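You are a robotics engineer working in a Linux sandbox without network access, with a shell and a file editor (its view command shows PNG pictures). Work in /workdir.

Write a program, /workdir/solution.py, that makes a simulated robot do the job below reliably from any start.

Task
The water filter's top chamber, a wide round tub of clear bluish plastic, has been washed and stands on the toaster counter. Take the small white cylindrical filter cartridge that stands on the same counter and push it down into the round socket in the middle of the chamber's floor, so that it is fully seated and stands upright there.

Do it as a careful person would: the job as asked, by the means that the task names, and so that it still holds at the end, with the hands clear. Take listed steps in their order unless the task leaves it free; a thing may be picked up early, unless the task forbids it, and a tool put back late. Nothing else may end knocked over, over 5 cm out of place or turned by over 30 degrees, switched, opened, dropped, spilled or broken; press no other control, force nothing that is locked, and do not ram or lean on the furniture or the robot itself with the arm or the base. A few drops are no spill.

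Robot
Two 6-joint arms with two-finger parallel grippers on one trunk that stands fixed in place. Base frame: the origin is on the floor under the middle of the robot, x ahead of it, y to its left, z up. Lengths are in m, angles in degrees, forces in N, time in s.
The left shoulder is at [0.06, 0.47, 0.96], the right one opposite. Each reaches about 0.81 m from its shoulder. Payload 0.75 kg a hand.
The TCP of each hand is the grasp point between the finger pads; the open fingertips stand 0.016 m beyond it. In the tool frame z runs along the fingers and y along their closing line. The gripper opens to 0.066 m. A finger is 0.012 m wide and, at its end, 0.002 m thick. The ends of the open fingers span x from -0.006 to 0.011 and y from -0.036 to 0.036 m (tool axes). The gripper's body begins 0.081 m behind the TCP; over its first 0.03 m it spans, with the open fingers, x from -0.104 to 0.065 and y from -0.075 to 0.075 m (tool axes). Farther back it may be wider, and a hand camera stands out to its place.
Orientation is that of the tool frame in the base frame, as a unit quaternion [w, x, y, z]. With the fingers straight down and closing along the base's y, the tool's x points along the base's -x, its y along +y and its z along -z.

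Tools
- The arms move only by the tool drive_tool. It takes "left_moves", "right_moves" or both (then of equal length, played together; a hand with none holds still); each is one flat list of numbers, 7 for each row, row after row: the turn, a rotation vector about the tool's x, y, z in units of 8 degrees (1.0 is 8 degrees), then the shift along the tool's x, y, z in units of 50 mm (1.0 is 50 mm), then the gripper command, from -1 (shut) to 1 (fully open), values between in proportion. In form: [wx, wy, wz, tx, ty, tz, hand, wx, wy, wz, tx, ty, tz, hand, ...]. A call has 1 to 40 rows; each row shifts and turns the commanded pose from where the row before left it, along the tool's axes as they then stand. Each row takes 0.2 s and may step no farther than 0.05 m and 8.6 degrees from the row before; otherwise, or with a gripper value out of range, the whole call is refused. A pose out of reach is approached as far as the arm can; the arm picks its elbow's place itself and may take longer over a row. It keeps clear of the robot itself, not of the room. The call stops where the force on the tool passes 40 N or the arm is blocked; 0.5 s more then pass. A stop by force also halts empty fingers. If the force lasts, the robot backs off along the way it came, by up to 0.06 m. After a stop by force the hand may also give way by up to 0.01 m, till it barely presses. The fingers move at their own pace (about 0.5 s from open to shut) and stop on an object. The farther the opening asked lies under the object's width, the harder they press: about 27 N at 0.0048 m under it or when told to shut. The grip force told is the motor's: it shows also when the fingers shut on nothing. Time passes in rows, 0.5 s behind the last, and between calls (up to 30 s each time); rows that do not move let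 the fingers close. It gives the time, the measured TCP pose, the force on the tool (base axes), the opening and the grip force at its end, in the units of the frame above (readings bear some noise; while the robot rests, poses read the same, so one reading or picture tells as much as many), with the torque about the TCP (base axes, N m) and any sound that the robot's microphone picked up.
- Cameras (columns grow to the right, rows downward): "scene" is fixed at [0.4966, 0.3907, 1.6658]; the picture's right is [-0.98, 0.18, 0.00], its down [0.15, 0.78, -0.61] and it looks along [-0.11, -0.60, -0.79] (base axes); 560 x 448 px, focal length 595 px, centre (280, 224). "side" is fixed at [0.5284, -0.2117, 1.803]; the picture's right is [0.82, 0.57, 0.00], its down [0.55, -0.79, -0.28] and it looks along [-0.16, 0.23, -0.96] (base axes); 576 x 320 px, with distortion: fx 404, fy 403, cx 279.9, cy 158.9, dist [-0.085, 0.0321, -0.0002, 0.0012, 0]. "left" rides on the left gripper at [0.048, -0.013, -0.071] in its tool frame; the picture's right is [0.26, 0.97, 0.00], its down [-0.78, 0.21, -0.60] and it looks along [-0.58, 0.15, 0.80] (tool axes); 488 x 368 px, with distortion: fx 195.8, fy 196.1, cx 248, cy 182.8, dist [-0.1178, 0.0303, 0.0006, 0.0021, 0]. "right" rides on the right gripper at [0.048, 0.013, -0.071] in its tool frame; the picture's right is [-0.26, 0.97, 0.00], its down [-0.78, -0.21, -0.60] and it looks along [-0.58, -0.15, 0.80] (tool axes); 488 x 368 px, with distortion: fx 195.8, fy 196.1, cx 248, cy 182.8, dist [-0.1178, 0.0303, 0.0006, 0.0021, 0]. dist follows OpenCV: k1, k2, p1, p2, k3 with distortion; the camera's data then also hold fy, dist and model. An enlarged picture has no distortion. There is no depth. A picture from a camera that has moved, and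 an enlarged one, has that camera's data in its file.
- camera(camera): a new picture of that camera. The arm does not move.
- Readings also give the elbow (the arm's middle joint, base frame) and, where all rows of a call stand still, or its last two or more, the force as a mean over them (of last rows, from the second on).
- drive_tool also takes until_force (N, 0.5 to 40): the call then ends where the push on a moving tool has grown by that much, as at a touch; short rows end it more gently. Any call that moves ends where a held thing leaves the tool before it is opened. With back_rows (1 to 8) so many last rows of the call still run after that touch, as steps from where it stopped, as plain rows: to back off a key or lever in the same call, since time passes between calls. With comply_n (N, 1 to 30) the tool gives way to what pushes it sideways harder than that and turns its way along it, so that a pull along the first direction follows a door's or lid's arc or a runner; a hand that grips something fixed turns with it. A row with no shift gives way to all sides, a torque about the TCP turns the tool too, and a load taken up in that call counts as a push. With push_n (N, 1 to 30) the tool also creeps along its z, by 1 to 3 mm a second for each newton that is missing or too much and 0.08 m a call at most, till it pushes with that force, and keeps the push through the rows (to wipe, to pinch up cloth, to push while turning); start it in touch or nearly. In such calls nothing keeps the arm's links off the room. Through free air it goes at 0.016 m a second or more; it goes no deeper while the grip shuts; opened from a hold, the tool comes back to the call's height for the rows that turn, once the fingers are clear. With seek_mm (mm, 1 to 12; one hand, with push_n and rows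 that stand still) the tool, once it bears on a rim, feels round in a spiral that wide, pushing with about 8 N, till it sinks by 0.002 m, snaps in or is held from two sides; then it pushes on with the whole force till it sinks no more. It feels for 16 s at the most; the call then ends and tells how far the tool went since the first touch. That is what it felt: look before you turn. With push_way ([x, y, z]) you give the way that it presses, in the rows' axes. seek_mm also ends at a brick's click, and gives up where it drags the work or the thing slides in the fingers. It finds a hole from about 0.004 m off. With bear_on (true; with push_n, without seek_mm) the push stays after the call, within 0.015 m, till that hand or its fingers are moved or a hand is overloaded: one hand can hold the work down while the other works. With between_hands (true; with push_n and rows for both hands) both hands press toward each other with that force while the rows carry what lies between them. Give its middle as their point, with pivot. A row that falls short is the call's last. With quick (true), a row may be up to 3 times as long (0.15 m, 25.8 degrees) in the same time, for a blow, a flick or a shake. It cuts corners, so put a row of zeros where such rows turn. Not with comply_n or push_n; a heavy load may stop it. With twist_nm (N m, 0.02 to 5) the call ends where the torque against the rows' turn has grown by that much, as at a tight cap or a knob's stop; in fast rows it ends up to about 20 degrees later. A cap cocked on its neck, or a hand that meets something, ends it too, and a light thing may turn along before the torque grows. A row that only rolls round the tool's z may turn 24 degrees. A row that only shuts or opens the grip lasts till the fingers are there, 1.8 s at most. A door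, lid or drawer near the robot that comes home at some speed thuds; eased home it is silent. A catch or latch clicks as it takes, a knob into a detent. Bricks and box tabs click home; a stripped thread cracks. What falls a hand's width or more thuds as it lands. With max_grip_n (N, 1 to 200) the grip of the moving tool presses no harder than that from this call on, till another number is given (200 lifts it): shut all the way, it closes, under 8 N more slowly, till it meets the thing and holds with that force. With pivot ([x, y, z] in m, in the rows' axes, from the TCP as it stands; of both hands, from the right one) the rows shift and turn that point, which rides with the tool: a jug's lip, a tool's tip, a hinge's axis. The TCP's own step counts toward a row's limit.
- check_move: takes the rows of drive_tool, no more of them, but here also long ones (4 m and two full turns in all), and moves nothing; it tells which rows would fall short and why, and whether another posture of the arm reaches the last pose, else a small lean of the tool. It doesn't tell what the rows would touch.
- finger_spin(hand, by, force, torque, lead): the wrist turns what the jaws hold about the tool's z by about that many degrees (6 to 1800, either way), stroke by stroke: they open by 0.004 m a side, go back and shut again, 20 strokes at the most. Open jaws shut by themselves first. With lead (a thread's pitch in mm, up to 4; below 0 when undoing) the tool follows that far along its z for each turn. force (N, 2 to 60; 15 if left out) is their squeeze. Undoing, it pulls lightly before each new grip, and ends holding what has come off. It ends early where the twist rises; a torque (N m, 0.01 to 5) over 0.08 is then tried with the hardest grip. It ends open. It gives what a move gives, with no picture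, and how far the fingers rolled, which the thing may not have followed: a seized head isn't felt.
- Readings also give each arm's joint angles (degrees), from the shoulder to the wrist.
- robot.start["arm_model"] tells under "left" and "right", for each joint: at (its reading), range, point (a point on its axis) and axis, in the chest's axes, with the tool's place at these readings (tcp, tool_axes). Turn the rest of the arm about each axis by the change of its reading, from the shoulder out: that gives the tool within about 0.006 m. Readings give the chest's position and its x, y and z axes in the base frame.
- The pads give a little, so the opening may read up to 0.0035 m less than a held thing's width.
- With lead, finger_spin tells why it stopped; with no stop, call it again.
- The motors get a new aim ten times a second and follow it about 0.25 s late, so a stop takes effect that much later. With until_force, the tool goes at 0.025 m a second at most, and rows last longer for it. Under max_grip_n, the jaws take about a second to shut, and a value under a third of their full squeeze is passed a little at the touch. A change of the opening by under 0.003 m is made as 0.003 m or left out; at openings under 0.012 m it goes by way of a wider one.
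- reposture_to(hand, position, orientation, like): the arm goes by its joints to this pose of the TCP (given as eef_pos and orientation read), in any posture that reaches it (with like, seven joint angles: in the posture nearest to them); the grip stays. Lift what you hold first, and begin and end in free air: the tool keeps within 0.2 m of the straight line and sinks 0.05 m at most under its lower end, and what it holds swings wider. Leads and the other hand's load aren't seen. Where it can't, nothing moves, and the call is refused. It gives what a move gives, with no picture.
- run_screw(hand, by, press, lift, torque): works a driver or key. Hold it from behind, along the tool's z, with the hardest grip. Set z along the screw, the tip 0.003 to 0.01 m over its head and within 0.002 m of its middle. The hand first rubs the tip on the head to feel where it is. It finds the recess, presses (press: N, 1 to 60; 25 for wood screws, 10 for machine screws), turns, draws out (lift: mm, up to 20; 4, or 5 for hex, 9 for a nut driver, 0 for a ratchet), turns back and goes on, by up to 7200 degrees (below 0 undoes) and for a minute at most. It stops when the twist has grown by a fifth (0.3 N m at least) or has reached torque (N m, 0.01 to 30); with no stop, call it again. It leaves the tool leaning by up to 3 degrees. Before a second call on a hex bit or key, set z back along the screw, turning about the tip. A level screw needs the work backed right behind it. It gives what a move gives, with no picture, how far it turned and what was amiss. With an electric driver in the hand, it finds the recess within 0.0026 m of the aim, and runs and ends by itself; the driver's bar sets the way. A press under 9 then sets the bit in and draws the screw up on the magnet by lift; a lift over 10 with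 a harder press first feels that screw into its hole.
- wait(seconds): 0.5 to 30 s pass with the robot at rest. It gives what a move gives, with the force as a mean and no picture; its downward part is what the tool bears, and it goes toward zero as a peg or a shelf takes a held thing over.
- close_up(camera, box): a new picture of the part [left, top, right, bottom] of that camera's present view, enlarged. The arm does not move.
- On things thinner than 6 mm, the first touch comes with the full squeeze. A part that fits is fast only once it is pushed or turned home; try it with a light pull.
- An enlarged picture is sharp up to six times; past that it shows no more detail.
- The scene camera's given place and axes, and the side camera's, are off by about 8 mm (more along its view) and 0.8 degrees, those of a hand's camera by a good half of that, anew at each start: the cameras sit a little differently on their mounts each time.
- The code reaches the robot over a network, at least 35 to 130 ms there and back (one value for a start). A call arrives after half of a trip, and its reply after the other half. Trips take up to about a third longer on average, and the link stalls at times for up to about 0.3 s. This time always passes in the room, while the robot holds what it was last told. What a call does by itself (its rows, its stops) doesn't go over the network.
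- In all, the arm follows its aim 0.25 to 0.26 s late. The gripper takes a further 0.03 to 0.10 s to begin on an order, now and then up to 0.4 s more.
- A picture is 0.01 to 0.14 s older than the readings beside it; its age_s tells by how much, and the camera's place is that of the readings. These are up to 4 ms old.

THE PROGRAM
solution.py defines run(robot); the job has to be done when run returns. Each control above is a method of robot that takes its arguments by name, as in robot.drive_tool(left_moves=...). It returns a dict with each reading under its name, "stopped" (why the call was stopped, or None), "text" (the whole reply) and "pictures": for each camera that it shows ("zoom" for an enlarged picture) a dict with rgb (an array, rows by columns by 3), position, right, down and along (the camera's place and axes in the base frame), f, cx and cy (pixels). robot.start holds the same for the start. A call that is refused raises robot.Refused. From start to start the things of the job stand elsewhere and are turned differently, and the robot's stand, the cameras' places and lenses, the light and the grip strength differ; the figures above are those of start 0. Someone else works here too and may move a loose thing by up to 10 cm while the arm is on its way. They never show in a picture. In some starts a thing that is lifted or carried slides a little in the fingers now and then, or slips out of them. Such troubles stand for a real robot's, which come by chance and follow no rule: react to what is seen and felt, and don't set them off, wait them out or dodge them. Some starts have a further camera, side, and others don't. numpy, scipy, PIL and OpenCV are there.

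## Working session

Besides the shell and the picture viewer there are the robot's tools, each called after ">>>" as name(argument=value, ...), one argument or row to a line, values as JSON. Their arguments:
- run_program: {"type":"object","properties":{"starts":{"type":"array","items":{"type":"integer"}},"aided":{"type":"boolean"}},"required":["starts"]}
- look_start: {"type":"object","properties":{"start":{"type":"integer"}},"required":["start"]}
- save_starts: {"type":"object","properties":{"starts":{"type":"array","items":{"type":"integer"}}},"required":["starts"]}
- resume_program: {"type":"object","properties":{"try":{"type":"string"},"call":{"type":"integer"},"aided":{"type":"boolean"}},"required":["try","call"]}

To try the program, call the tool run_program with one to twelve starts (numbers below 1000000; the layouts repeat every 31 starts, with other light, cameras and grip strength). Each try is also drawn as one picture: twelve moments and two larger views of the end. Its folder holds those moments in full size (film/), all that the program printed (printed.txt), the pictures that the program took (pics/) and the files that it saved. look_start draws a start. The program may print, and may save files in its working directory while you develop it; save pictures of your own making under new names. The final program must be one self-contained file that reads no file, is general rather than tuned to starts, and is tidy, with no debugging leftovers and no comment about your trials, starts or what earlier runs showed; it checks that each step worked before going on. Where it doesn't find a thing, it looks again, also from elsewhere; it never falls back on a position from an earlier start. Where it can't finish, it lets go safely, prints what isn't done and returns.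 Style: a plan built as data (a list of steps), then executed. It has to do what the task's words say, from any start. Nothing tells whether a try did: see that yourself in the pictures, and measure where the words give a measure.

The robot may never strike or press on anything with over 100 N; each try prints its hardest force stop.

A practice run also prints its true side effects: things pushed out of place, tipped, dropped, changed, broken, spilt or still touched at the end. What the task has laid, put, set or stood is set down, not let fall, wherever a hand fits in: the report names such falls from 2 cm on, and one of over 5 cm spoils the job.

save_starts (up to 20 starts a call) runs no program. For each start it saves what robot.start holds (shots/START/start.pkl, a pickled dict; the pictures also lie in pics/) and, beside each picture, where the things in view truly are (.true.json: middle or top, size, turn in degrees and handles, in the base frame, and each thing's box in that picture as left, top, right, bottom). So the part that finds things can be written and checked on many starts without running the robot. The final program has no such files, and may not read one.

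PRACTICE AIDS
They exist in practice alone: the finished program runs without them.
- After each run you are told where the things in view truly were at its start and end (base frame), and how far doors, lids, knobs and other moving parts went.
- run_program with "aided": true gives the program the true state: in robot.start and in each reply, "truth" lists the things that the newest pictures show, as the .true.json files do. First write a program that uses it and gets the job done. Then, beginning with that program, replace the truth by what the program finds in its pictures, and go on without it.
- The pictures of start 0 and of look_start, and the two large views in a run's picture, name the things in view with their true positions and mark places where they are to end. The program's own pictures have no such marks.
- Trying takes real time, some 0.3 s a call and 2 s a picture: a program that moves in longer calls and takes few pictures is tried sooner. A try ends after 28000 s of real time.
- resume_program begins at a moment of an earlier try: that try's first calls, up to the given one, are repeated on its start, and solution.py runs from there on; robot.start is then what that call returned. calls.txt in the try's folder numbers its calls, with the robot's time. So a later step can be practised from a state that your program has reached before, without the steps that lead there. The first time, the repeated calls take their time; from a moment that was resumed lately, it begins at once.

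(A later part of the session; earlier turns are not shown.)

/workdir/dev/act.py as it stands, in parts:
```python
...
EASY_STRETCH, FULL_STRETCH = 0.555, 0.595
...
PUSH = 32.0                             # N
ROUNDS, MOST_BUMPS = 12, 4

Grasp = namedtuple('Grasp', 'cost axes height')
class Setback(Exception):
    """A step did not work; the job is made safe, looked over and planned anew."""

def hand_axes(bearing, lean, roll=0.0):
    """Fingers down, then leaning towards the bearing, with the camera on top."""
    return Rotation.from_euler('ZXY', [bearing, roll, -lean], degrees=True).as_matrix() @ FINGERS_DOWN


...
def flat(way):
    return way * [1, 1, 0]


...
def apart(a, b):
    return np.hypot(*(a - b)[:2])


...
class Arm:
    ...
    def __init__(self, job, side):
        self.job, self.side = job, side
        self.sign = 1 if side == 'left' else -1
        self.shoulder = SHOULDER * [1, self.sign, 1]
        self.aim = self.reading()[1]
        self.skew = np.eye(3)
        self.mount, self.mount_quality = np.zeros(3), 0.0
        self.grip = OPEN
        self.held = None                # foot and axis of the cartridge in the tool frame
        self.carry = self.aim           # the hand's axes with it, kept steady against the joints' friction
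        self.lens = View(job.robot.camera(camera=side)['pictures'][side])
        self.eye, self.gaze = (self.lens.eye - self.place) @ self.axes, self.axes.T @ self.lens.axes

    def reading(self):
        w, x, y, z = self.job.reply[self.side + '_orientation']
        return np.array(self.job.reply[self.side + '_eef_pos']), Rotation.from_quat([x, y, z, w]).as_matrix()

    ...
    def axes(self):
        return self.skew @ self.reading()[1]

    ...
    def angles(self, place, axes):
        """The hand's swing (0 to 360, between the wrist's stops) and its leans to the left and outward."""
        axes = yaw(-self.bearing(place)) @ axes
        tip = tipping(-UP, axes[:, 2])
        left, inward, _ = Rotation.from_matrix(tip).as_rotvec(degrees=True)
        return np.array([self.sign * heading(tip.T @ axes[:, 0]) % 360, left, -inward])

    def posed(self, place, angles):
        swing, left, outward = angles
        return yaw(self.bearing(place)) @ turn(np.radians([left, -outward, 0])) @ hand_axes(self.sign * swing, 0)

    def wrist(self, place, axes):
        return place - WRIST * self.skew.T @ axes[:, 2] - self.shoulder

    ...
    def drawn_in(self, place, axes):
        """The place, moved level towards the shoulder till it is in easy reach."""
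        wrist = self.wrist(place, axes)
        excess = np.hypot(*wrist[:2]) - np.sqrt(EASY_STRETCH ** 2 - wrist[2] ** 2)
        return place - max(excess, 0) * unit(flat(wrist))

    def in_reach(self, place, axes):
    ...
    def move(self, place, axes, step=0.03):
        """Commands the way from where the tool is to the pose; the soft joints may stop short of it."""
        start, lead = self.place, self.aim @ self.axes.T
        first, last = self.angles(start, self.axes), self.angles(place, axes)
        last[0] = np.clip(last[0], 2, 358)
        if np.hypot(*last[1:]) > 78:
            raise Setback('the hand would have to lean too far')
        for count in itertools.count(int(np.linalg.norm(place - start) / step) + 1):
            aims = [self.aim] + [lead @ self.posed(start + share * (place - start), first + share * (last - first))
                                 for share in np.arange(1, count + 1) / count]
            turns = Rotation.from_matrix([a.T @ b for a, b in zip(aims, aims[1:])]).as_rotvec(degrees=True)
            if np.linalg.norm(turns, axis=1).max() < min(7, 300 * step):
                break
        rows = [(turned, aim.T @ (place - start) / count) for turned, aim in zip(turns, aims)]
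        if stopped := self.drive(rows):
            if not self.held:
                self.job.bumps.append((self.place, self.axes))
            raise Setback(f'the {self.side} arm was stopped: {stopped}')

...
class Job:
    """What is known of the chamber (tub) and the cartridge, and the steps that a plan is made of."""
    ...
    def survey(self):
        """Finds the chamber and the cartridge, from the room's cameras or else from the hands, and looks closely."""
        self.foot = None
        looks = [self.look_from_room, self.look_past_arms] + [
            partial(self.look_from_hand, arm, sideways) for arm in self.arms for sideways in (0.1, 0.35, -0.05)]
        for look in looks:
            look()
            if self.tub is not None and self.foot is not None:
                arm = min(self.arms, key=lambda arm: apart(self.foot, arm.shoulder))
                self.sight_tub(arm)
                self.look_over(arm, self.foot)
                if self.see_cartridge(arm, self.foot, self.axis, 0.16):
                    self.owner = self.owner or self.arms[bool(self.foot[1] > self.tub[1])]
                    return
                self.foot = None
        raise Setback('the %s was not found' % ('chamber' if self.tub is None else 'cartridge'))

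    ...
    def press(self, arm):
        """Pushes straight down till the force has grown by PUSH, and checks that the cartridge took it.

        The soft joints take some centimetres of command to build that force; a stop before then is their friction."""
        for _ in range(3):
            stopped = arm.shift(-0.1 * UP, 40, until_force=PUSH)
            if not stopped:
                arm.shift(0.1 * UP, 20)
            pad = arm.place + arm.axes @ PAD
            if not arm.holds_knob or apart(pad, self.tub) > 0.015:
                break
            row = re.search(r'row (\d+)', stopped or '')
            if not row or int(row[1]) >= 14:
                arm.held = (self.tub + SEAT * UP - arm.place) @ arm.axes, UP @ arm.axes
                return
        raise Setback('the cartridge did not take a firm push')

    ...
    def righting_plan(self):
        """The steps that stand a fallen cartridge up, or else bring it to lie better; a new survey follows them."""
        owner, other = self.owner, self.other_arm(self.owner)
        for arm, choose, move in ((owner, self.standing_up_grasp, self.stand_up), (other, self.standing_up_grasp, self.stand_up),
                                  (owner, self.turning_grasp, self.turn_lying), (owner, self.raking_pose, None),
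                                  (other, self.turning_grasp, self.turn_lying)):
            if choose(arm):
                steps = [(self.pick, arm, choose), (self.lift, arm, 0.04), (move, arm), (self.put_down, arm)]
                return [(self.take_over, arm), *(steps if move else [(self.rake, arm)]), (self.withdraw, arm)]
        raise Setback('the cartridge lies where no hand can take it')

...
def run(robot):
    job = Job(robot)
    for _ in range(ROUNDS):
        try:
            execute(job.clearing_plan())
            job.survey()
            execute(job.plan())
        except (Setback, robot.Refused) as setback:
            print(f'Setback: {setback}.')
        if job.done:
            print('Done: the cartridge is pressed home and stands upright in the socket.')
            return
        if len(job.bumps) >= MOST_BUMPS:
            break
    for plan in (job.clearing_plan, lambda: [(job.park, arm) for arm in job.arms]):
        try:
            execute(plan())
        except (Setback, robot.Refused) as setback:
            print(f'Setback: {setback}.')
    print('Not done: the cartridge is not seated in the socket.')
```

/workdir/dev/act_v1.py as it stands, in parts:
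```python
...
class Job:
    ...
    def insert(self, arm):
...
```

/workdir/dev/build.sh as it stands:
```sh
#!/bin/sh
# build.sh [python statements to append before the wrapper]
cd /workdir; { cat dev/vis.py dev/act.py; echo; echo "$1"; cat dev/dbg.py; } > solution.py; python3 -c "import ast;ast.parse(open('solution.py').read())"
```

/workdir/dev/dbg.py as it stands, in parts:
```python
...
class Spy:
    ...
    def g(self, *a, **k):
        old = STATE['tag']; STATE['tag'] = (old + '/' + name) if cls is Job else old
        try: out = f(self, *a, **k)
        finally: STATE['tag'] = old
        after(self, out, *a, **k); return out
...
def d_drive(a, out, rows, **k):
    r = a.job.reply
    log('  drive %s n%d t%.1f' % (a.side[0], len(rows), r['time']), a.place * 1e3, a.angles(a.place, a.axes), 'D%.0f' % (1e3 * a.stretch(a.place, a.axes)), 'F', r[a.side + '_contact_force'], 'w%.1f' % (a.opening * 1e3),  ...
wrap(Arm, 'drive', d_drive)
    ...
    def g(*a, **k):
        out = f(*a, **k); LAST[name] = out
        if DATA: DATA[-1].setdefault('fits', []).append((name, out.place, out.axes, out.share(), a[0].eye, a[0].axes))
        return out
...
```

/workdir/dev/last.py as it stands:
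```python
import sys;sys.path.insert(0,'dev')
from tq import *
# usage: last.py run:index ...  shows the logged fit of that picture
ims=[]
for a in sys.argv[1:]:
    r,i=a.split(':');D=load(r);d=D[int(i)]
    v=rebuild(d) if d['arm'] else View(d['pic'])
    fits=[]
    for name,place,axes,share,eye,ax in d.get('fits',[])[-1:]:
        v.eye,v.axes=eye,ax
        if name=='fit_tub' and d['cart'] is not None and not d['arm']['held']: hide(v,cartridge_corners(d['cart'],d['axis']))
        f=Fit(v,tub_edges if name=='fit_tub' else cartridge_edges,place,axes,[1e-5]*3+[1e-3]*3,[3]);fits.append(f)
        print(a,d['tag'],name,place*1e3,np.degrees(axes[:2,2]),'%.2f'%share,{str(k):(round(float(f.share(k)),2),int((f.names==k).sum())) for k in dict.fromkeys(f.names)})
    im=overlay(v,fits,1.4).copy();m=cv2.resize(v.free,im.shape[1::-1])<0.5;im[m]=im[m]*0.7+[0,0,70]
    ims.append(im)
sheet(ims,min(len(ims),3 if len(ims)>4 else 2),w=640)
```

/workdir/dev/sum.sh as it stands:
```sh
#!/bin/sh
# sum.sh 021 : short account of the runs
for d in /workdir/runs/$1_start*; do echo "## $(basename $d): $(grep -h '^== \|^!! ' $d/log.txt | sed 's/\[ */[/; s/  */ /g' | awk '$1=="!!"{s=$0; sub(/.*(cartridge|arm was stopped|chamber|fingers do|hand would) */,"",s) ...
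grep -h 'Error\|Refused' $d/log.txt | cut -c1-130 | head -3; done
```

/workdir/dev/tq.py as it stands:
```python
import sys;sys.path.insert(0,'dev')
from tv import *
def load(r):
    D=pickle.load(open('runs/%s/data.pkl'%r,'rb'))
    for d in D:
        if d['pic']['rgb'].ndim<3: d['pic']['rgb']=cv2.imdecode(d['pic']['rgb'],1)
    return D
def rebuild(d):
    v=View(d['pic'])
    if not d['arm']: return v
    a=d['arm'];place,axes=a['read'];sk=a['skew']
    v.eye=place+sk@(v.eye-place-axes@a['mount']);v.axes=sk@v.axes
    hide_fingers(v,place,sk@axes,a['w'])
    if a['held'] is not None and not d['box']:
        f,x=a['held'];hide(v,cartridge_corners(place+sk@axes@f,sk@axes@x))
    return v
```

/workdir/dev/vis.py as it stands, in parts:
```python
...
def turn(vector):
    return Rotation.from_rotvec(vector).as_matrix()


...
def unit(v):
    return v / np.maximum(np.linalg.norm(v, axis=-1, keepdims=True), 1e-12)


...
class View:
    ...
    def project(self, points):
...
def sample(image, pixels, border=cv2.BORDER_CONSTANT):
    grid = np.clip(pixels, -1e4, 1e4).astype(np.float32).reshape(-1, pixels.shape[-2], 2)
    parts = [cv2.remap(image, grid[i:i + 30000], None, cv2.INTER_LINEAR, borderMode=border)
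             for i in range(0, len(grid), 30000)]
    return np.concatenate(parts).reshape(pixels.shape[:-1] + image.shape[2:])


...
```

View /workdir/runs/028_start2/film.png

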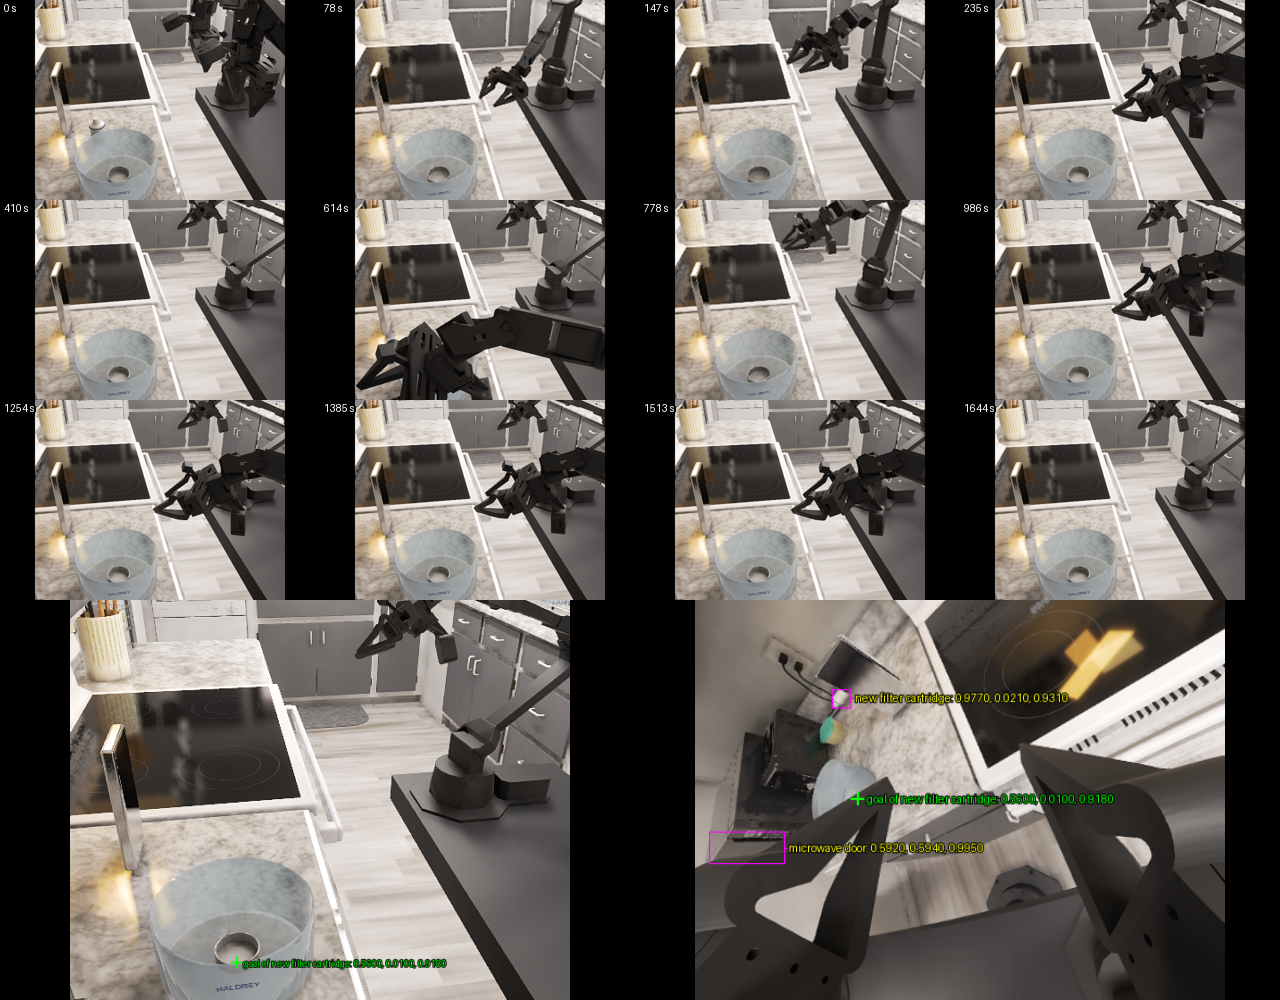

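```bash
cd /workdir; for f in runs/02[5678]_*/log.txt; do grep -B4 -A1 'until_force' $f | grep 'drive\|SETB' | tail -4 | sed 's/ q \[[^]]*\]//; s/(right hand)\|(left hand)//; s/: the force on the tool changed.*//; s/  */ /g' | grep -B1 'n40' | cut -c1-110 | tr '\n' ' ' | sed 's/drive//g; s/F \[[^]]*\]//g'; echo $(basename $(dirname $f)); done; grep -A12 'n40 t263' runs/028_start3/log.txt | grep -o 'TRUE.*' | head -3; grep 'n40 t263' runs/028_start3/log.txt | cut -c140-500
```

```text
025_start11
  r n2 t77.6 [551.5 7.7 998.9] [ 13.2 -11.2 47.1] D561  w20.5    r n40 t83.6 [555.7 13.7 999.2] [ 13.1 -11. 53.5] D550  w20.3 stopped in row 27  025_start12
  l n2 t127.5 [602.6 162.9 991. ] [13.1 8.8 39.4] D534  w22.3    l n40 t134.5 [610.2 159.3 990. ] [12.7 9.4 47.3] D516  w22.0 stopped in row 32  025_start14
  r n2 t73.3 [566.4 -2.4 983. ] [ 13.1 -11.2 47.1] D577  w20.3    r n40 t78.4 [571.4 0.7 982.3] [ 12.4 -11.1 52.6] D565  w20.3 stopped in row 23  025_start16
  l n2 t149.7 [551.2 63.6 997.7] [12.7 9.2 39.5] D543  w20.3    l n40 t155.8 [556.7 58.2 997.7] [12.7 9.5 46.5] D528  w19.7 stopped in row 28  025_start8
  l n2 t758.2 [602.6 164. 991.2] [13.3 9.2 39.5] D534  w21.8    l n40 t765.3 [610.9 158.9 990.1] [13.1 9.4 47.8] D516  w21.2 stopped in row 33  026_start14
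026_start2
026_start3
  r n2 t414.7 [547.2 10.6 998.7] [ 13. -10.8 47.7] D559  w20.3    r n40 t423.7 [553.2 18.9 997.8] [ 13.2 -11.1 56.6] D544  w20.0 stopped in row 40  026_start7
  l n2 t243.4 [653. 115.4 990. ] [13.6 11.7 48.6] D569  w21.7    l n40 t252.0 [662.3 109.8 989.4] [13.2 11.7 58. ] D553  w21.5 stopped in row 40  027_start36
  l n2 t111.6 [600.2 14.3 994.8] [12.9 11.8 50.9] D573  w21.5    l n40 t120.1 [604. 10.6 991.6] [12.4 11.5 59.7] D555  w21.1 {'until_force': 32.0} 027_start40
  l n2 t120.9 [607.1 18. 988.8] [13.5 12.3 50.8] D578  w20.7    l n40 t126.4 [612.9 14.1 989. ] [13.2 12.5 56.3] D570  w20.7 stopped in row 24  027_start42
  r n2 t68.6 [500.1 -41.3 994.5] [13.3 -9. 39.2] D522  w22.2    r n40 t74.8 [505.2 -35.9 994.1] [13.1 -9.1 46.1] D507  w22.2 stopped in row 28  027_start44
  r n2 t60.2 [502.2 -41. 994.4] [12.8 -9. 39.2] D528  w22.2    r n40 t66.6 [507.3 -35.2 994.5] [13.4 -9.4 46.7] D511  w21.8 stopped in row 29  027_start46
  l n2 t299.8 [606.6 14.4 992.5] [12.8 12.1 51.2] D578  w19.9    l n40 t307.8 [615.4 7.6 993.2] [11.8 11.9 59.4] D567  w19.9 stopped in row 37  027_start50
  l n2 t516.8 [605. 165.3 991.1] [12.9 8.6 39.2] D536  w21.8    l n40 t523.4 [612.1 160.7 990.3] [13.3 9.1 46.9] D519  w21.2 stopped in row 30  028_start14
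028_start2
  r n40 t263.4 [567.2 15.4 994. ] [ 12.5 -11. 55.5] D557  w20.8 stopped in row 36  --   r n2 t312.3 [552.8 3.4 993.7] [ 12.8 -10.7 47.5] D563  w20.8    r n40 t320.8 [558.3 8.8 993.2] [ 12.9 -10.8 56. ] D546  w20.1 stopped in row 39  028_start3
hand): the force on the tool changed by as much as was asked; the commanded pose now lies on the row's line, as far along as the tool got  {'until_force': 32.0}
```

```bash
cd /workdir; python3 - <<'E'
s=open('dev/act.py').read()
def sub(a,b):
    global s
    assert s.count(a)==1,(s.count(a),a)
    s=s.replace(a,b)
def between(a,b,new):
    global s
    i=s.index(a);j=s.index(b,i);s=s[:i]+new+s[j:]
sub("apart(pad, self.tub) > 0.015","apart(pad, self.tub) > 0.025")
sub("ROUNDS, MOST_BUMPS = 12, 4\n","MOST_LEAD, MOST_TWIST = 0.035, 15       # how far (m, degrees) the command may stay ahead of the soft arm\nROUNDS, MOST_BUMPS, MOST_DEAD_ENDS = 12, 4, 3\n")
sub('''def hand_axes(''','''class DeadEnd(Setback):
    """A setback that will only pass if things change by themselves."""


def excess(vector, limit):
    return unit(vector) * max(np.linalg.norm(vector) - limit, 0)


def hand_axes(''')
sub("""        excess = np.hypot(*wrist[:2]) - np.sqrt(EASY_STRETCH ** 2 - wrist[2] ** 2)
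        return place - max(excess, 0) * unit(flat(wrist))
""","""        return place - excess(flat(wrist), np.sqrt(EASY_STRETCH ** 2 - wrist[2] ** 2))
""")
sub("""        self.aim = self.reading()[1]
        self.skew""","""        self.goal, self.aim = self.reading()    # the commanded pose
        self.skew""")
sub("""                self.aim = self.reading()[1]
                return self.job.reply['stopped']
            for turned, _ in rows[first:first + 40]:
                self.aim = self.aim @ turn(np.radians(turned))
""","""                self.goal, self.aim = self.reading()
                return self.job.reply['stopped']
            for turned, shift in rows[first:first + 40]:
                self.goal, self.aim = self.goal + self.aim @ shift, self.aim @ turn(np.radians(turned))
""")
between("        start, lead = self.place","        if stopped :=",'''        start, lead = self.place, self.aim @ self.axes.T
        way = place - start - excess(self.goal - start, MOST_LEAD)
        unwind = excess(Rotation.from_matrix(self.reading()[1] @ self.aim.T).as_rotvec(), np.radians(MOST_TWIST))
        first, last = self.angles(start, self.axes), self.angles(place, axes)
        last[0] = np.clip(last[0], 2, 358)
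        if np.hypot(*last[1:]) > 78:
            raise Setback('the hand would have to lean too far')
        for count in itertools.count(int(np.linalg.norm(way) / step) + 1):
            aims = [self.aim] + [turn(share * unwind) @ lead @ self.posed(start + share * (place - start), first + share * (last - first))
                                 for share in np.arange(1, count + 1) / count]
            turns = Rotation.from_matrix([a.T @ b for a, b in zip(aims, aims[1:])]).as_rotvec(degrees=True)
            if np.linalg.norm(turns, axis=1).max() < min(7, 300 * step):
                break
        rows = [(turned, aim.T @ way / count) for turned, aim in zip(turns, aims)]
''')
sub("raise Setback('the %s was not found'","raise DeadEnd('the %s was not found'")
sub("raise Setback('the cartridge lies where","raise DeadEnd('the cartridge lies where")
sub("""    job = Job(robot)
    for _ in range(ROUNDS):""","""    job, dead_ends = Job(robot), 0
    for _ in range(ROUNDS):""")
sub("""            print(f'Setback: {setback}.')
        if job.done:""","""            print(f'Setback: {setback}.')
            dead_ends += isinstance(setback, DeadEnd)
        if job.done:""")
sub("if len(job.bumps) >= MOST_BUMPS:","if len(job.bumps) >= MOST_BUMPS or dead_ends >= MOST_DEAD_ENDS:")
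open('dev/act.py','w').write(s)
s=open('dev/dbg.py').read()
sub("""'F', r[a.side""","""'L%.0f/%.0f' % (1e3 * np.linalg.norm(a.goal - a.place), np.degrees(Rotation.from_matrix(a.aim @ a.reading()[1].T).magnitude())), 'F', r[a.side""")
open('dev/dbg.py','w').write(s)
E
dev/build.sh ""
```

```text
(no output)
```

>>> run_program(
  starts=[62,63,64,65,66,67,68,70],
)

```text
start 62: the program ran to its end; ended at 144 s after 128 calls; force stops 0; side effects: none; picture: runs/029_start62/film.png
truly, at the start (base frame, m): new filter cartridge middle [0.488, -0.163, 0.947], turned -91.0 degrees; filter cartridge socket top [0.56, 0.06, 0.918], turned 180.0 degrees; filter top chamber middle [0.56, 0.06, 0.955], turned 180.0 degrees; microwave three minute button middle [0.58, 0.375, 1.021], slid to -0.0 (shut 0.0, open 0.002); microwave six minute button middle [0.58, 0.375, 0.998], slid to -0.0 (shut 0.0, open 0.002); microwave plus sixty seconds button middle [0.58, 0.375, 0.974], slid to -0.0 (shut 0.0, open 0.002)
truly, at the end (base frame, m): new filter cartridge middle [0.563, 0.06, 0.955], turned -78.0 degrees; filter cartridge socket top [0.56, 0.059, 0.918], turned -180.0 degrees; microwave door middle [0.592, 0.644, 0.995], turned to 0.0 degrees (shut 0.0, open 92.0); microwave door release button middle [0.58, 0.401, 0.895], slid to -0.0 (shut 0.0, open 0.002)
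truly, parts that move: microwave three minute button slides from 0 (shut) to 2 (open) mm: -0 at the start, -0 to -0 on the way, -0 at the end; microwave six minute button slides from 0 (shut) to 2 (open) mm: -0 at the start, -0 to -0 on the way, -0 at the end; microwave plus sixty seconds button slides from 0 (shut) to 2 (open) mm: -0 at the start, -0 to -0 on the way, -0 at the end; microwave start button slides from 0 (shut) to 2 (open) mm: -0 at the start, -0 to -0 on the way, -0 at the end; microwave door turns from 0 (shut) to 92 (open) degrees: 0 at the start, 0 to 0 on the way, 0 at the end; microwave door release button slides from 0 (shut) to 2 (open) mm: -0 at the start, -0 to -0 on the way, -0 at the end; toaster cancel button slides from 0 (shut) to 2 (open) mm: -0 at the start, -0 to -0 on the way, -0 at the end; toaster shade dial turns from 0 (shut) to 200 (open) degrees: 100 at the start, 100 to 100 on the way, 100 at the end
Done: the cartridge is pressed home and stands upright in the socket.

start 63: the program ran to its end; ended at 115 s after 108 calls; force stops 0; side effects: none; picture: runs/029_start63/film.png
truly, at the start (base frame, m): new filter cartridge middle [0.588, -0.281, 0.947], turned 131.0 degrees; filter cartridge socket top [0.56, 0.01, 0.918], turned 180.0 degrees; microwave popcorn button middle [0.58, 0.377, 1.045], slid to -0.0 (shut 0.0, open 0.002); microwave one minute button middle [0.58, 0.377, 1.021], slid to -0.0 (shut 0.0, open 0.002); microwave four minute button middle [0.58, 0.377, 0.998], slid to -0.0 (shut 0.0, open 0.002); microwave plus ten seconds button middle [0.58, 0.377, 0.974], slid to -0.0 (shut 0.0, open 0.002); microwave door middle [0.592, 0.594, 0.995], turned to 0.0 degrees (shut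 0.0, open 92.0); microwave stop button middle [0.58, 0.377, 0.946], slid to -0.0 (shut 0.0, open 0.002); microwave door release button middle [0.58, 0.351, 0.895], slid to -0.0 (shut 0.0, open 0.002)
truly, at the end (base frame, m): new filter cartridge middle [0.562, 0.01, 0.955], turned 161.0 degrees; filter cartridge socket top [0.56, 0.01, 0.918], turned -180.0 degrees; microwave popcorn button middle [0.58, 0.377, 1.045], slid to -0.0 (shut 0.0, open 0.002); microwave one minute button middle [0.58, 0.377, 1.021], slid to -0.0 (shut 0.0, open 0.002); microwave four minute button middle [0.58, 0.377, 0.998], slid to -0.0 (shut 0.0, open 0.002); microwave plus ten seconds button middle [0.58, 0.377, 0.974], slid to -0.0 (shut 0.0, open 0.002); microwave door middle [0.592, 0.594, 0.995], turned to 0.0 degrees (shut 0.0, open 92.0); microwave stop button middle [0.58, 0.377, 0.946], slid to -0.0 (shut 0.0, open 0.002); microwave door release button middle [0.58, 0.351, 0.895], slid to -0.0 (shut 0.0, open 0.002)
truly, parts that move: microwave popcorn button slides from 0 (shut) to 2 (open) mm: -0 at the start, -0 to -0 on the way, -0 at the end; microwave one minute button slides from 0 (shut) to 2 (open) mm: -0 at the start, -0 to -0 on the way, -0 at the end; microwave four minute button slides from 0 (shut) to 2 (open) mm: -0 at the start, -0 to -0 on the way, -0 at the end; microwave plus ten seconds button slides from 0 (shut) to 2 (open) mm: -0 at the start, -0 to -0 on the way, -0 at the end; microwave door turns from 0 (shut) to 92 (open) degrees: 0 at the start, 0 to 0 on the way, 0 at the end; microwave stop button slides from 0 (shut) to 2 (open) mm: -0 at the start, -0 to -0 on the way, -0 at the end; microwave door release button slides from 0 (shut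) to 2 (open) mm: -0 at the start, -0 to -0 on the way, -0 at the end; microwave five minute button slides from 0 (shut) to 2 (open) mm: -0 at the start, -0 to -0 on the way, -0 at the end
Done: the cartridge is pressed home and stands upright in the socket.

start 64: the program ran to its end; ended at 97 s after 90 calls; force stops 0; side effects: none; picture: runs/029_start64/film.png
truly, at the start (base frame, m): new filter cartridge middle [0.614, -0.17, 0.947], turned -64.0 degrees; filter cartridge socket top [0.56, 0.01, 0.918], turned 180.0 degrees; filter top chamber middle [0.56, 0.01, 0.955], turned 180.0 degrees; microwave drink button middle [0.58, 0.325, 1.045], slid to -0.0 (shut 0.0, open 0.002); microwave three minute button middle [0.58, 0.325, 1.021], slid to -0.0 (shut 0.0, open 0.002); microwave six minute button middle [0.58, 0.325, 0.998], slid to -0.0 (shut 0.0, open 0.002); microwave potato button middle [0.58, 0.351, 1.045], slid to -0.0 (shut 0.0, open 0.002); microwave plus sixty seconds button middle [0.58, 0.325, 0.974], slid to -0.0 (shut 0.0, open 0.002); microwave two minute button middle [0.58, 0.351, 1.021], slid to -0.0 (shut 0.0, open 0.002); microwave five minute button middle [0.58, 0.351, 0.998], slid to -0.0 (shut 0.0, open 0.002); microwave start button middle [0.58, 0.325, 0.946], slid to -0.0 (shut 0.0, open 0.002); microwave plus thirty seconds button middle [0.58, 0.351, 0.974], slid to -0.0 (shut 0.0, open 0.002)
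truly, at the end (base frame, m): new filter cartridge middle [0.56, 0.011, 0.955], turned -41.0 degrees; filter cartridge socket top [0.56, 0.01, 0.918], turned 180.0 degrees; microwave potato button middle [0.58, 0.351, 1.045], slid to -0.0 (shut 0.0, open 0.002); microwave two minute button middle [0.58, 0.351, 1.021], slid to -0.0 (shut 0.0, open 0.002); microwave drink button middle [0.58, 0.325, 1.045], slid to -0.0 (shut 0.0, open 0.002); microwave three minute button middle [0.58, 0.325, 1.021], slid to -0.0 (shut 0.0, open 0.002); microwave five minute button middle [0.58, 0.351, 0.998], slid to -0.0 (shut 0.0, open 0.002); microwave six minute button middle [0.58, 0.325, 0.998], slid to -0.0 (shut 0.0, open 0.002); microwave plus thirty seconds button middle [0.58, 0.351, 0.974], slid to -0.0 (shut 0.0, open 0.002); microwave plus sixty seconds button middle [0.58, 0.325, 0.974], slid to -0.0 (shut 0.0, open 0.002); microwave door middle [0.592, 0.594, 0.995], turned to 0.0 degrees (shut 0.0, open 92.0); microwave start button middle [0.58, 0.325, 0.946], slid to -0.0 (shut 0.0, open 0.002); microwave door release button middle [0.58, 0.351, 0.895], slid to -0.0 (shut 0.0, open 0.002)
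truly, parts that move: microwave drink button slides from 0 (shut) to 2 (open) mm: -0 at the start, -0 to -0 on the way, -0 at the end; microwave three minute button slides from 0 (shut) to 2 (open) mm: -0 at the start, -0 to -0 on the way, -0 at the end; microwave six minute button slides from 0 (shut) to 2 (open) mm: -0 at the start, -0 to -0 on the way, -0 at the end; microwave potato button slides from 0 (shut) to 2 (open) mm: -0 at the start, -0 to -0 on the way, -0 at the end; microwave plus sixty seconds button slides from 0 (shut) to 2 (open) mm: -0 at the start, -0 to -0 on the way, -0 at the end; microwave two minute button slides from 0 (shut) to 2 (open) mm: -0 at the start, -0 to -0 on the way, -0 at the end; microwave five minute button slides from 0 (shut) to 2 (open) mm: -0 at the start, -0 to -0 on the way, -0 at the end; microwave start button slides from 0 (shut) to 2 (open) mm: -0 at the start, -0 to -0 on the way, -0 at the end
Done: the cartridge is pressed home and stands upright in the socket.

start 65: the program ran to its end; ended at 85 s after 81 calls; force stops 0; side effects: none; picture: runs/029_start65/film.png
truly, at the start (base frame, m): new filter cartridge middle [0.468, -0.134, 0.947], turned 79.0 degrees; filter cartridge socket top [0.56, 0.01, 0.918], turned 180.0 degrees; filter top chamber middle [0.56, 0.01, 0.955], turned 180.0 degrees; microwave drink button middle [0.58, 0.325, 1.045], slid to -0.0 (shut 0.0, open 0.002); microwave three minute button middle [0.58, 0.325, 1.021], slid to -0.0 (shut 0.0, open 0.002); microwave six minute button middle [0.58, 0.325, 0.998], slid to -0.0 (shut 0.0, open 0.002); microwave plus sixty seconds button middle [0.58, 0.325, 0.974], slid to -0.0 (shut 0.0, open 0.002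); microwave start button middle [0.58, 0.325, 0.946], slid to -0.0 (shut 0.0, open 0.002)
truly, at the end (base frame, m): new filter cartridge middle [0.562, 0.013, 0.955], turned 112.0 degrees; filter cartridge socket top [0.561, 0.011, 0.918], turned 180.0 degrees; microwave drink button middle [0.58, 0.325, 1.045], slid to -0.0 (shut 0.0, open 0.002); microwave three minute button middle [0.58, 0.325, 1.021], slid to -0.0 (shut 0.0, open 0.002); microwave six minute button middle [0.58, 0.325, 0.998], slid to -0.0 (shut 0.0, open 0.002); microwave plus sixty seconds button middle [0.58, 0.325, 0.974], slid to -0.0 (shut 0.0, open 0.002); microwave door middle [0.592, 0.594, 0.995], turned to 0.0 degrees (shut 0.0, open 92.0); microwave start button middle [0.58, 0.325, 0.946], slid to -0.0 (shut 0.0, open 0.002); microwave door release button middle [0.58, 0.351, 0.895], slid to -0.0 (shut 0.0, open 0.002)
truly, parts that move: microwave drink button slides from 0 (shut) to 2 (open) mm: -0 at the start, -0 to -0 on the way, -0 at the end; microwave three minute button slides from 0 (shut) to 2 (open) mm: -0 at the start, -0 to -0 on the way, -0 at the end; microwave six minute button slides from 0 (shut) to 2 (open) mm: -0 at the start, -0 to -0 on the way, -0 at the end; microwave plus sixty seconds button slides from 0 (shut) to 2 (open) mm: -0 at the start, -0 to -0 on the way, -0 at the end; microwave start button slides from 0 (shut) to 2 (open) mm: -0 at the start, -0 to -0 on the way, -0 at the end; microwave door turns from 0 (shut) to 92 (open) degrees: 0 at the start, 0 to 0 on the way, 0 at the end; microwave door release button slides from 0 (shut) to 2 (open) mm: -0 at the start, -0 to -0 on the way, -0 at the end; toaster cancel button slides from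 0 (shut) to 2 (open) mm: -0 at the start, -0 to -0 on the way, -0 at the end
Done: the cartridge is pressed home and stands upright in the socket.

start 66: the program ran to its end; ended at 147 s after 135 calls; force stops 0; side effects: none; picture: runs/029_start66/film.png
truly, at the start (base frame, m): new filter cartridge middle [0.505, -0.16, 0.947], turned 70.0 degrees; filter cartridge socket top [0.56, 0.06, 0.918], turned 180.0 degrees; filter top chamber middle [0.56, 0.06, 0.955], turned 180.0 degrees
truly, at the end (base frame, m): new filter cartridge middle [0.563, 0.057, 0.955], turned 88.0 degrees; filter cartridge socket top [0.562, 0.058, 0.918], turned -180.0 degrees; microwave door middle [0.592, 0.644, 0.995], turned to 0.0 degrees (shut 0.0, open 92.0); microwave door release button middle [0.58, 0.401, 0.895], slid to -0.0 (shut 0.0, open 0.002)
truly, parts that move: microwave door turns from 0 (shut) to 92 (open) degrees: 0 at the start, 0 to 0 on the way, 0 at the end; microwave door release button slides from 0 (shut) to 2 (open) mm: -0 at the start, -0 to -0 on the way, -0 at the end; toaster cancel button slides from 0 (shut) to 2 (open) mm: -0 at the start, -0 to -0 on the way, -0 at the end; cutlery drawer slides from 0 (shut) to 417 (open) mm: 0 at the start, 0 to 0 on the way, 0 at the end; microwave plus thirty seconds button slides from 0 (shut) to 2 (open) mm: -0 at the start, -0 to -0 on the way, -0 at the end; microwave plus sixty seconds button slides from 0 (shut) to 2 (open) mm: -0 at the start, -0 to -0 on the way, -0 at the end; microwave stop button slides from 0 (shut) to 2 (open) mm: -0 at the start, -0 to -0 on the way, -0 at the end; microwave start button slides from 0 (shut) to 2 (open) mm: -0 at the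 start, -0 to -0 on the way, -0 at the end
Done: the cartridge is pressed home and stands upright in the socket.

start 67: the program ran to its end; ended at 132 s after 118 calls; force stops 0; side effects: none; picture: runs/029_start67/film.png
truly, at the start (base frame, m): new filter cartridge middle [0.681, -0.155, 0.947], turned -147.0 degrees; filter cartridge socket top [0.66, 0.11, 0.918], turned 180.0 degrees; filter top chamber middle [0.66, 0.11, 0.955], turned 180.0 degrees
truly, at the end (base frame, m): new filter cartridge middle [0.662, 0.11, 0.955], turned -143.0 degrees; filter cartridge socket top [0.662, 0.109, 0.918], turned -180.0 degrees
truly, parts that move: toaster cancel button slides from 0 (shut) to 2 (open) mm: -0 at the start, -0 to -0 on the way, -0 at the end; microwave three minute button slides from 0 (shut) to 2 (open) mm: -0 at the start, -0 to -0 on the way, -0 at the end; microwave five minute button slides from 0 (shut) to 2 (open) mm: -0 at the start, -0 to -0 on the way, -0 at the end; microwave six minute button slides from 0 (shut) to 2 (open) mm: -0 at the start, -0 to -0 on the way, -0 at the end; microwave plus thirty seconds button slides from 0 (shut) to 2 (open) mm: -0 at the start, -0 to -0 on the way, -0 at the end; microwave plus ten seconds button slides from 0 (shut) to 2 (open) mm: -0 at the start, -0 to -0 on the way, -0 at the end; microwave plus sixty seconds button slides from 0 (shut) to 2 (open) mm: -0 at the start, -0 to -0 on the way, -0 at the end; microwave stop button slides from 0 (shut) to 2 (open) mm: -0 at the start, -0 to -0 on the way, -0 at the end
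Done: the cartridge is pressed home and stands upright in the socket.

start 68: the program ran to its end; ended at 82 s after 73 calls; force stops 0; side effects: none; picture: runs/029_start68/film.png
truly, at the start (base frame, m): new filter cartridge middle [0.486, -0.284, 0.947], turned 109.0 degrees; filter cartridge socket top [0.56, 0.01, 0.918], turned 180.0 degrees; microwave popcorn button middle [0.58, 0.377, 1.045], slid to -0.0 (shut 0.0, open 0.002); microwave one minute button middle [0.58, 0.377, 1.021], slid to -0.0 (shut 0.0, open 0.002); microwave four minute button middle [0.58, 0.377, 0.998], slid to -0.0 (shut 0.0, open 0.002); microwave drink button middle [0.58, 0.325, 1.045], slid to -0.0 (shut 0.0, open 0.002); microwave five minute button middle [0.58, 0.351, 0.998], slid to -0.0 (shut 0.0, open 0.002); microwave three minute button middle [0.58, 0.325, 1.021], slid to -0.0 (shut 0.0, open 0.002); microwave plus ten seconds button middle [0.58, 0.377, 0.974], slid to -0.0 (shut 0.0, open 0.002); microwave door middle [0.592, 0.594, 0.995], turned to 0.0 degrees (shut 0.0, open 92.0); microwave six minute button middle [0.58, 0.325, 0.998], slid to -0.0 (shut 0.0, open 0.002); microwave plus thirty seconds button middle [0.58, 0.351, 0.974], slid to -0.0 (shut 0.0, open 0.002); microwave stop button middle [0.58, 0.377, 0.946], slid to -0.0 (shut 0.0, open 0.002); microwave plus sixty seconds button middle [0.58, 0.325, 0.974], slid to -0.0 (shut 0.0, open 0.002); microwave door release button middle [0.58, 0.351, 0.895], slid to -0.0 (shut 0.0, open 0.002); microwave middle [0.763, 0.556, 0.99], turned -90.0 degrees
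truly, at the end (base frame, m): new filter cartridge middle [0.562, 0.009, 0.955], turned 136.0 degrees; filter cartridge socket top [0.56, 0.01, 0.918], turned 180.0 degrees; microwave popcorn button middle [0.58, 0.377, 1.045], slid to -0.0 (shut 0.0, open 0.002); microwave one minute button middle [0.58, 0.377, 1.021], slid to -0.0 (shut 0.0, open 0.002); microwave four minute button middle [0.58, 0.377, 0.998], slid to -0.0 (shut 0.0, open 0.002); microwave drink button middle [0.58, 0.325, 1.045], slid to -0.0 (shut 0.0, open 0.002); microwave five minute button middle [0.58, 0.351, 0.998], slid to -0.0 (shut 0.0, open 0.002); microwave three minute button middle [0.58, 0.325, 1.021], slid to -0.0 (shut 0.0, open 0.002); microwave plus ten seconds button middle [0.58, 0.377, 0.974], slid to -0.0 (shut 0.0, open 0.002); microwave door middle [0.592, 0.594, 0.995], turned to 0.0 degrees (shut 0.0, open 92.0); microwave six minute button middle [0.58, 0.325, 0.998], slid to -0.0 (shut 0.0, open 0.002); microwave plus thirty seconds button middle [0.58, 0.351, 0.974], slid to -0.0 (shut 0.0, open 0.002); microwave stop button middle [0.58, 0.377, 0.946], slid to -0.0 (shut 0.0, open 0.002); microwave plus sixty seconds button middle [0.58, 0.325, 0.974], slid to -0.0 (shut 0.0, open 0.002); microwave door release button middle [0.58, 0.351, 0.895], slid to -0.0 (shut 0.0, open 0.002); microwave middle [0.763, 0.556, 0.99], turned -90.0 degrees
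truly, parts that move: microwave popcorn button slides from 0 (shut) to 2 (open) mm: -0 at the start, -0 to -0 on the way, -0 at the end; microwave one minute button slides from 0 (shut) to 2 (open) mm: -0 at the start, -0 to -0 on the way, -0 at the end; microwave four minute button slides from 0 (shut) to 2 (open) mm: -0 at the start, -0 to -0 on the way, -0 at the end; microwave drink button slides from 0 (shut) to 2 (open) mm: -0 at the start, -0 to -0 on the way, -0 at the end; microwave five minute button slides from 0 (shut) to 2 (open) mm: -0 at the start, -0 to -0 on the way, -0 at the end; microwave three minute button slides from 0 (shut) to 2 (open) mm: -0 at the start, -0 to -0 on the way, -0 at the end; microwave plus ten seconds button slides from 0 (shut) to 2 (open) mm: -0 at the start, -0 to -0 on the way, -0 at the end; microwave door turns from 0 (shut) to 92 (open) degrees: 0 at the start, 0 to 0 on the way, 0 at the end
Done: the cartridge is pressed home and stands upright in the socket.

start 70: the program ran to its end; ended at 220 s after 177 calls; force stops 0; side effects: none; picture: runs/029_start70/film.png
truly, at the start (base frame, m): new filter cartridge middle [0.609, -0.225, 0.947], turned -179.0 degrees; filter cartridge socket top [0.56, 0.06, 0.918], turned 180.0 degrees; filter top chamber middle [0.56, 0.06, 0.955], turned 180.0 degrees
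truly, at the end (base frame, m): new filter cartridge middle [0.561, 0.059, 0.955], turned -156.0 degrees; filter cartridge socket top [0.56, 0.06, 0.918], turned 180.0 degrees; microwave door middle [0.592, 0.644, 0.995], turned to 0.0 degrees (shut 0.0, open 92.0)
truly, parts that move: microwave door turns from 0 (shut) to 92 (open) degrees: 0 at the start, 0 to 0 on the way, 0 at the end; toaster cancel button slides from 0 (shut) to 2 (open) mm: -0 at the start, -0 to -0 on the way, -0 at the end; toaster shade dial turns from 0 (shut) to 200 (open) degrees: 100 at the start, 100 to 100 on the way, 100 at the end; cutlery drawer slides from 0 (shut) to 417 (open) mm: 0 at the start, 0 to 0 on the way, 0 at the end; microwave six minute button slides from 0 (shut) to 2 (open) mm: -0 at the start, -0 to -0 on the way, -0 at the end; microwave plus thirty seconds button slides from 0 (shut) to 2 (open) mm: -0 at the start, -0 to -0 on the way, -0 at the end; microwave plus sixty seconds button slides from 0 (shut) to 2 (open) mm: -0 at the start, -0 to -0 on the way, -0 at the end; microwave stop button slides from 0 (shut) to 2 (open) mm: -0 at the start, -0 to -0 on the way, -0 at the end
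Setback: the cartridge moved between the fingers.
Setback: the cartridge moved between the fingers.
Done: the cartridge is pressed home and stands upright in the socket.
```

```bash
cd /workdir; dev/sum.sh 029; cat runs/029_*/log.txt | grep -o ' L[0-9]*/[0-9]*' | tr -d ' L' | tr '/' ' ' | python3 -c "
import sys,numpy as np
a=np.loadtxt(sys.stdin);print(np.percentile(a,[50,90,99,100],axis=0).T)"; grep -B7 'moved between' runs/029_start70/log.txt | sed 's/ q \[[^]]*\]//; s/TRUE.*//; s/  */ /g' | cut -c1-170
```

```text
## 029_start62: {r 29 h35} fetchin lift carry put_d {l 45 h35} socket_ lift lift IN {l 13 h67} PRESS  t=140.4
## 029_start63: {r 21 h40} socket_ lift lift IN {r 13 h67} PRESS  t=110.7
## 029_start64: {r 17 h38} socket_ lift lift IN {r 13 h67} PRESS  t=92.2
## 029_start65: {r 42 h40} socket_ lift lift IN {r 13 h67} PRESS  t=80.6
## 029_start66: {r 37 h35} fetchin lift carry put_d {l 45 h35} socket_ lift lift IN {l 13 h67} PRESS  t=143.9
## 029_start67: {r 13 h35} fetchin lift carry put_d {l 29 h40} socket_ lift lift IN {l 13 h67} PRESS  t=128.9
## 029_start68: {r 21 h40} socket_ lift lift IN {r 13 h67} PRESS  t=78.0
## 029_start70: {r 21 h35} fetchin lift carry put_d !(moved between the ) !(moved between the ) {l 41 h35} socket_ lift lift IN {l 13 h67} PRESS  t=215.8
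[[ 7.   24.   36.34 42.  ]
 [ 1.    2.    3.34  4.  ]]
see_cart [454.2 -47. 912.7] [0.5 0.1] [ 2.1 -0.8] #25 fo0.55 se0.96 sh0.95 ne0.68 kn0.88 si0.71 all0.81 
 drive l n3 t84.4 [445.9 -45. 971.5] [41.2 26.5 29.7] D576 L5/0 F [-15.1, 24.8, -3.2] w66.0 
see_cart [456.2 -46.3 912.2] [-0. -0.2] [ 2.2 -1.3] #26 se0.95 sh0.96 ne0.94 kn0.86 si0.75 all0.90 
 drive l n3 t86.2 [452. -48.8 955.2] [41. 25.9 31. ] D574 L10/0 F [1.2, -3.7, 5.7] w66.0 
see_cart [456. -46.1 911.6] [ 0.2 -0.2] [ 2. -1.3] #27 se0.93 sh0.89 ne0.79 kn0.93 si0.83 all0.88 
 drive l n1 t87.5 [450.7 -45.1 940.6] [40.6 26. 30. ] D570 L3/0 F [5.7, -11.2, 5.8] w66.0 
see_cart False False [ 2. -1.3] #28 se1.00 sh0.87 ne0.96 kn0.85 si0.83 all0.90 
!! SETBACK /pick/close_on the cartridge moved between the fingers
--
see_cart [455.8 -46.4 912. ] [0. 0.1] [ 1.8 -1.2] #37 se0.95 sh0.96 ne0.94 kn0.81 si0.67 all0.87 
 drive l n3 t123.4 [452.1 -48.2 956. ] [37.3 24.1 32.8] D567 L11/1 F [1.5, -4.2, 6.5] w66.0 
see_cart [456. -46. 911.9] [ 0. -0.] [ 1.9 -1.3] #38 se1.00 sh0.89 ne0.90 kn0.86 si0.58 all0.86 
 drive l n2 t125.0 [450.9 -44.1 944.3] [37.3 24. 31.6] D564 L6/1 F [2.5, -8.0, 5.2] w66.0 
see_cart [456.1 -45.9 911.5] [0.1 0. ] [ 1.9 -1.3] #39 se1.00 sh0.73 ne0.96 kn0.82 si0.83 all0.86 
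 drive l n1 t126.4 [451.1 -42.9 943.1] [37.3 24.2 31.4] D564 L1/0 F [-4.7, 9.0, -1.0] w66.0 
see_cart False False [ 1.9 -1.3] #40 se1.00 sh0.91 ne0.92 kn0.91 si0.75 all0.91 
!! SETBACK /pick/close_on the cartridge moved between the fingers
```

```bash
cd /workdir; cat > dev/t5.py <<'E'
import sys,glob;sys.path.insert(0,'dev')
from tq import *
for r in sorted(glob.glob('runs/02[789]_*')):
    r=r[5:];D=load(r);good=[];bad=[]
    for i,d in enumerate(D):
        if 'see_held' in d['tag']: continue
        for name,place,axes,share,eye,ax in d.get('fits',[])[-1:]:
            if name!='fit_cartridge' or share<0.65: continue
            v=rebuild(d);v.eye,v.axes=eye,ax
            body=v.project(place+np.linspace(0.005,0.065,13)[:,None]*axes[:,2])
            sh=sample(v.rgb,body).min(1)[sample(v.free,body)>0.99]
            if not len(sh): continue
            t=[x for x in d['truth'] if x['name']=='new filter cartridge']
            ok=True
            if r=='028_start2' and d['time']>80: ok=False
            (good if ok else bad).append((int(np.median(sh)),int(np.percentile(sh,80)),i,round(float(share),2)))
    print(r,len(good),sorted(good)[:3],min(g[1] for g in good),'BAD',len(bad),sorted(bad,key=lambda b:-b[1])[:12])
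E
python3 dev/t5.py; python3 dev/last.py 029_start70:28 029_start70:40 >/dev/null
```

```text
027_start36 49 [(117, 121, 93, 0.82), (119, 168, 94, 0.82), (120, 165, 86, 0.78)] 121 BAD 0 []
027_start40 19 [(121, 180, 50, 0.83), (121, 181, 51, 0.84), (130, 170, 49, 0.81)] 152 BAD 0 []
027_start42 22 [(111, 142, 47, 0.87), (114, 148, 51, 0.85), (114, 149, 46, 0.84)] 142 BAD 0 []
027_start44 17 [(93, 104, 14, 0.95), (94, 105, 16, 0.94), (97, 106, 15, 0.94)] 102 BAD 0 []
027_start46 12 [(105, 120, 37, 0.91), (108, 127, 36, 0.89), (114, 115, 34, 0.88)] 115 BAD 0 []
027_start50 46 [(80, 85, 105, 0.78), (83, 90, 106, 0.84), (88, 89, 102, 0.81)] 85 BAD 0 []
028_start14 68 [(34, 46, 68, 0.66), (35, 47, 67, 0.67), (43, 75, 95, 0.65)] 46 BAD 0 []
028_start2 14 [(121, 174, 13, 0.83), (136, 148, 12, 0.89), (145, 149, 3, 0.79)] 148 BAD 47 [(106, 149, 936, 0.66), (96, 141, 625, 0.66), (41, 138, 620, 0.67), (86, 132, 820, 0.76), (52, 131, 510, 0.68), (46, 117, 1112, 0.76), (61, 103, 33, 0.68), (50, 97, 352, 0.69), (56, 94, 224, 0.66), (59, 94, 722, 0.66), (87, 93, 1170, 0.68), (43, 91, 899, 0.7)]
028_start3 46 [(104, 166, 100, 0.97), (112, 120, 102, 0.93), (112, 123, 103, 0.87)] 120 BAD 0 []
029_start62 23 [(106, 137, 54, 0.87), (110, 111, 53, 0.93), (112, 139, 33, 0.85)] 111 BAD 0 []
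029_start63 18 [(123, 139, 63, 0.85), (124, 138, 60, 0.86), (125, 139, 61, 0.88)] 134 BAD 0 []
029_start64 16 [(100, 119, 43, 0.88), (106, 114, 45, 0.86), (107, 116, 41, 0.83)] 114 BAD 0 []
029_start65 15 [(115, 126, 3, 0.75), (127, 135, 40, 0.87), (128, 134, 34, 0.83)] 126 BAD 0 []
029_start66 23 [(90, 94, 54, 0.91), (90, 122, 57, 0.82), (100, 133, 55, 0.83)] 94 BAD 0 []
029_start67 19 [(147, 174, 11, 0.92), (151, 152, 10, 0.91), (151, 169, 26, 0.8)] 152 BAD 0 []
029_start68 13 [(113, 133, 30, 0.88), (131, 161, 34, 0.94), (134, 151, 31, 0.92)] 133 BAD 0 []
029_start70 37 [(69, 180, 40, 0.91), (75, 181, 28, 0.9), (79, 194, 51, 0.85)] 142 BAD 0 []
```

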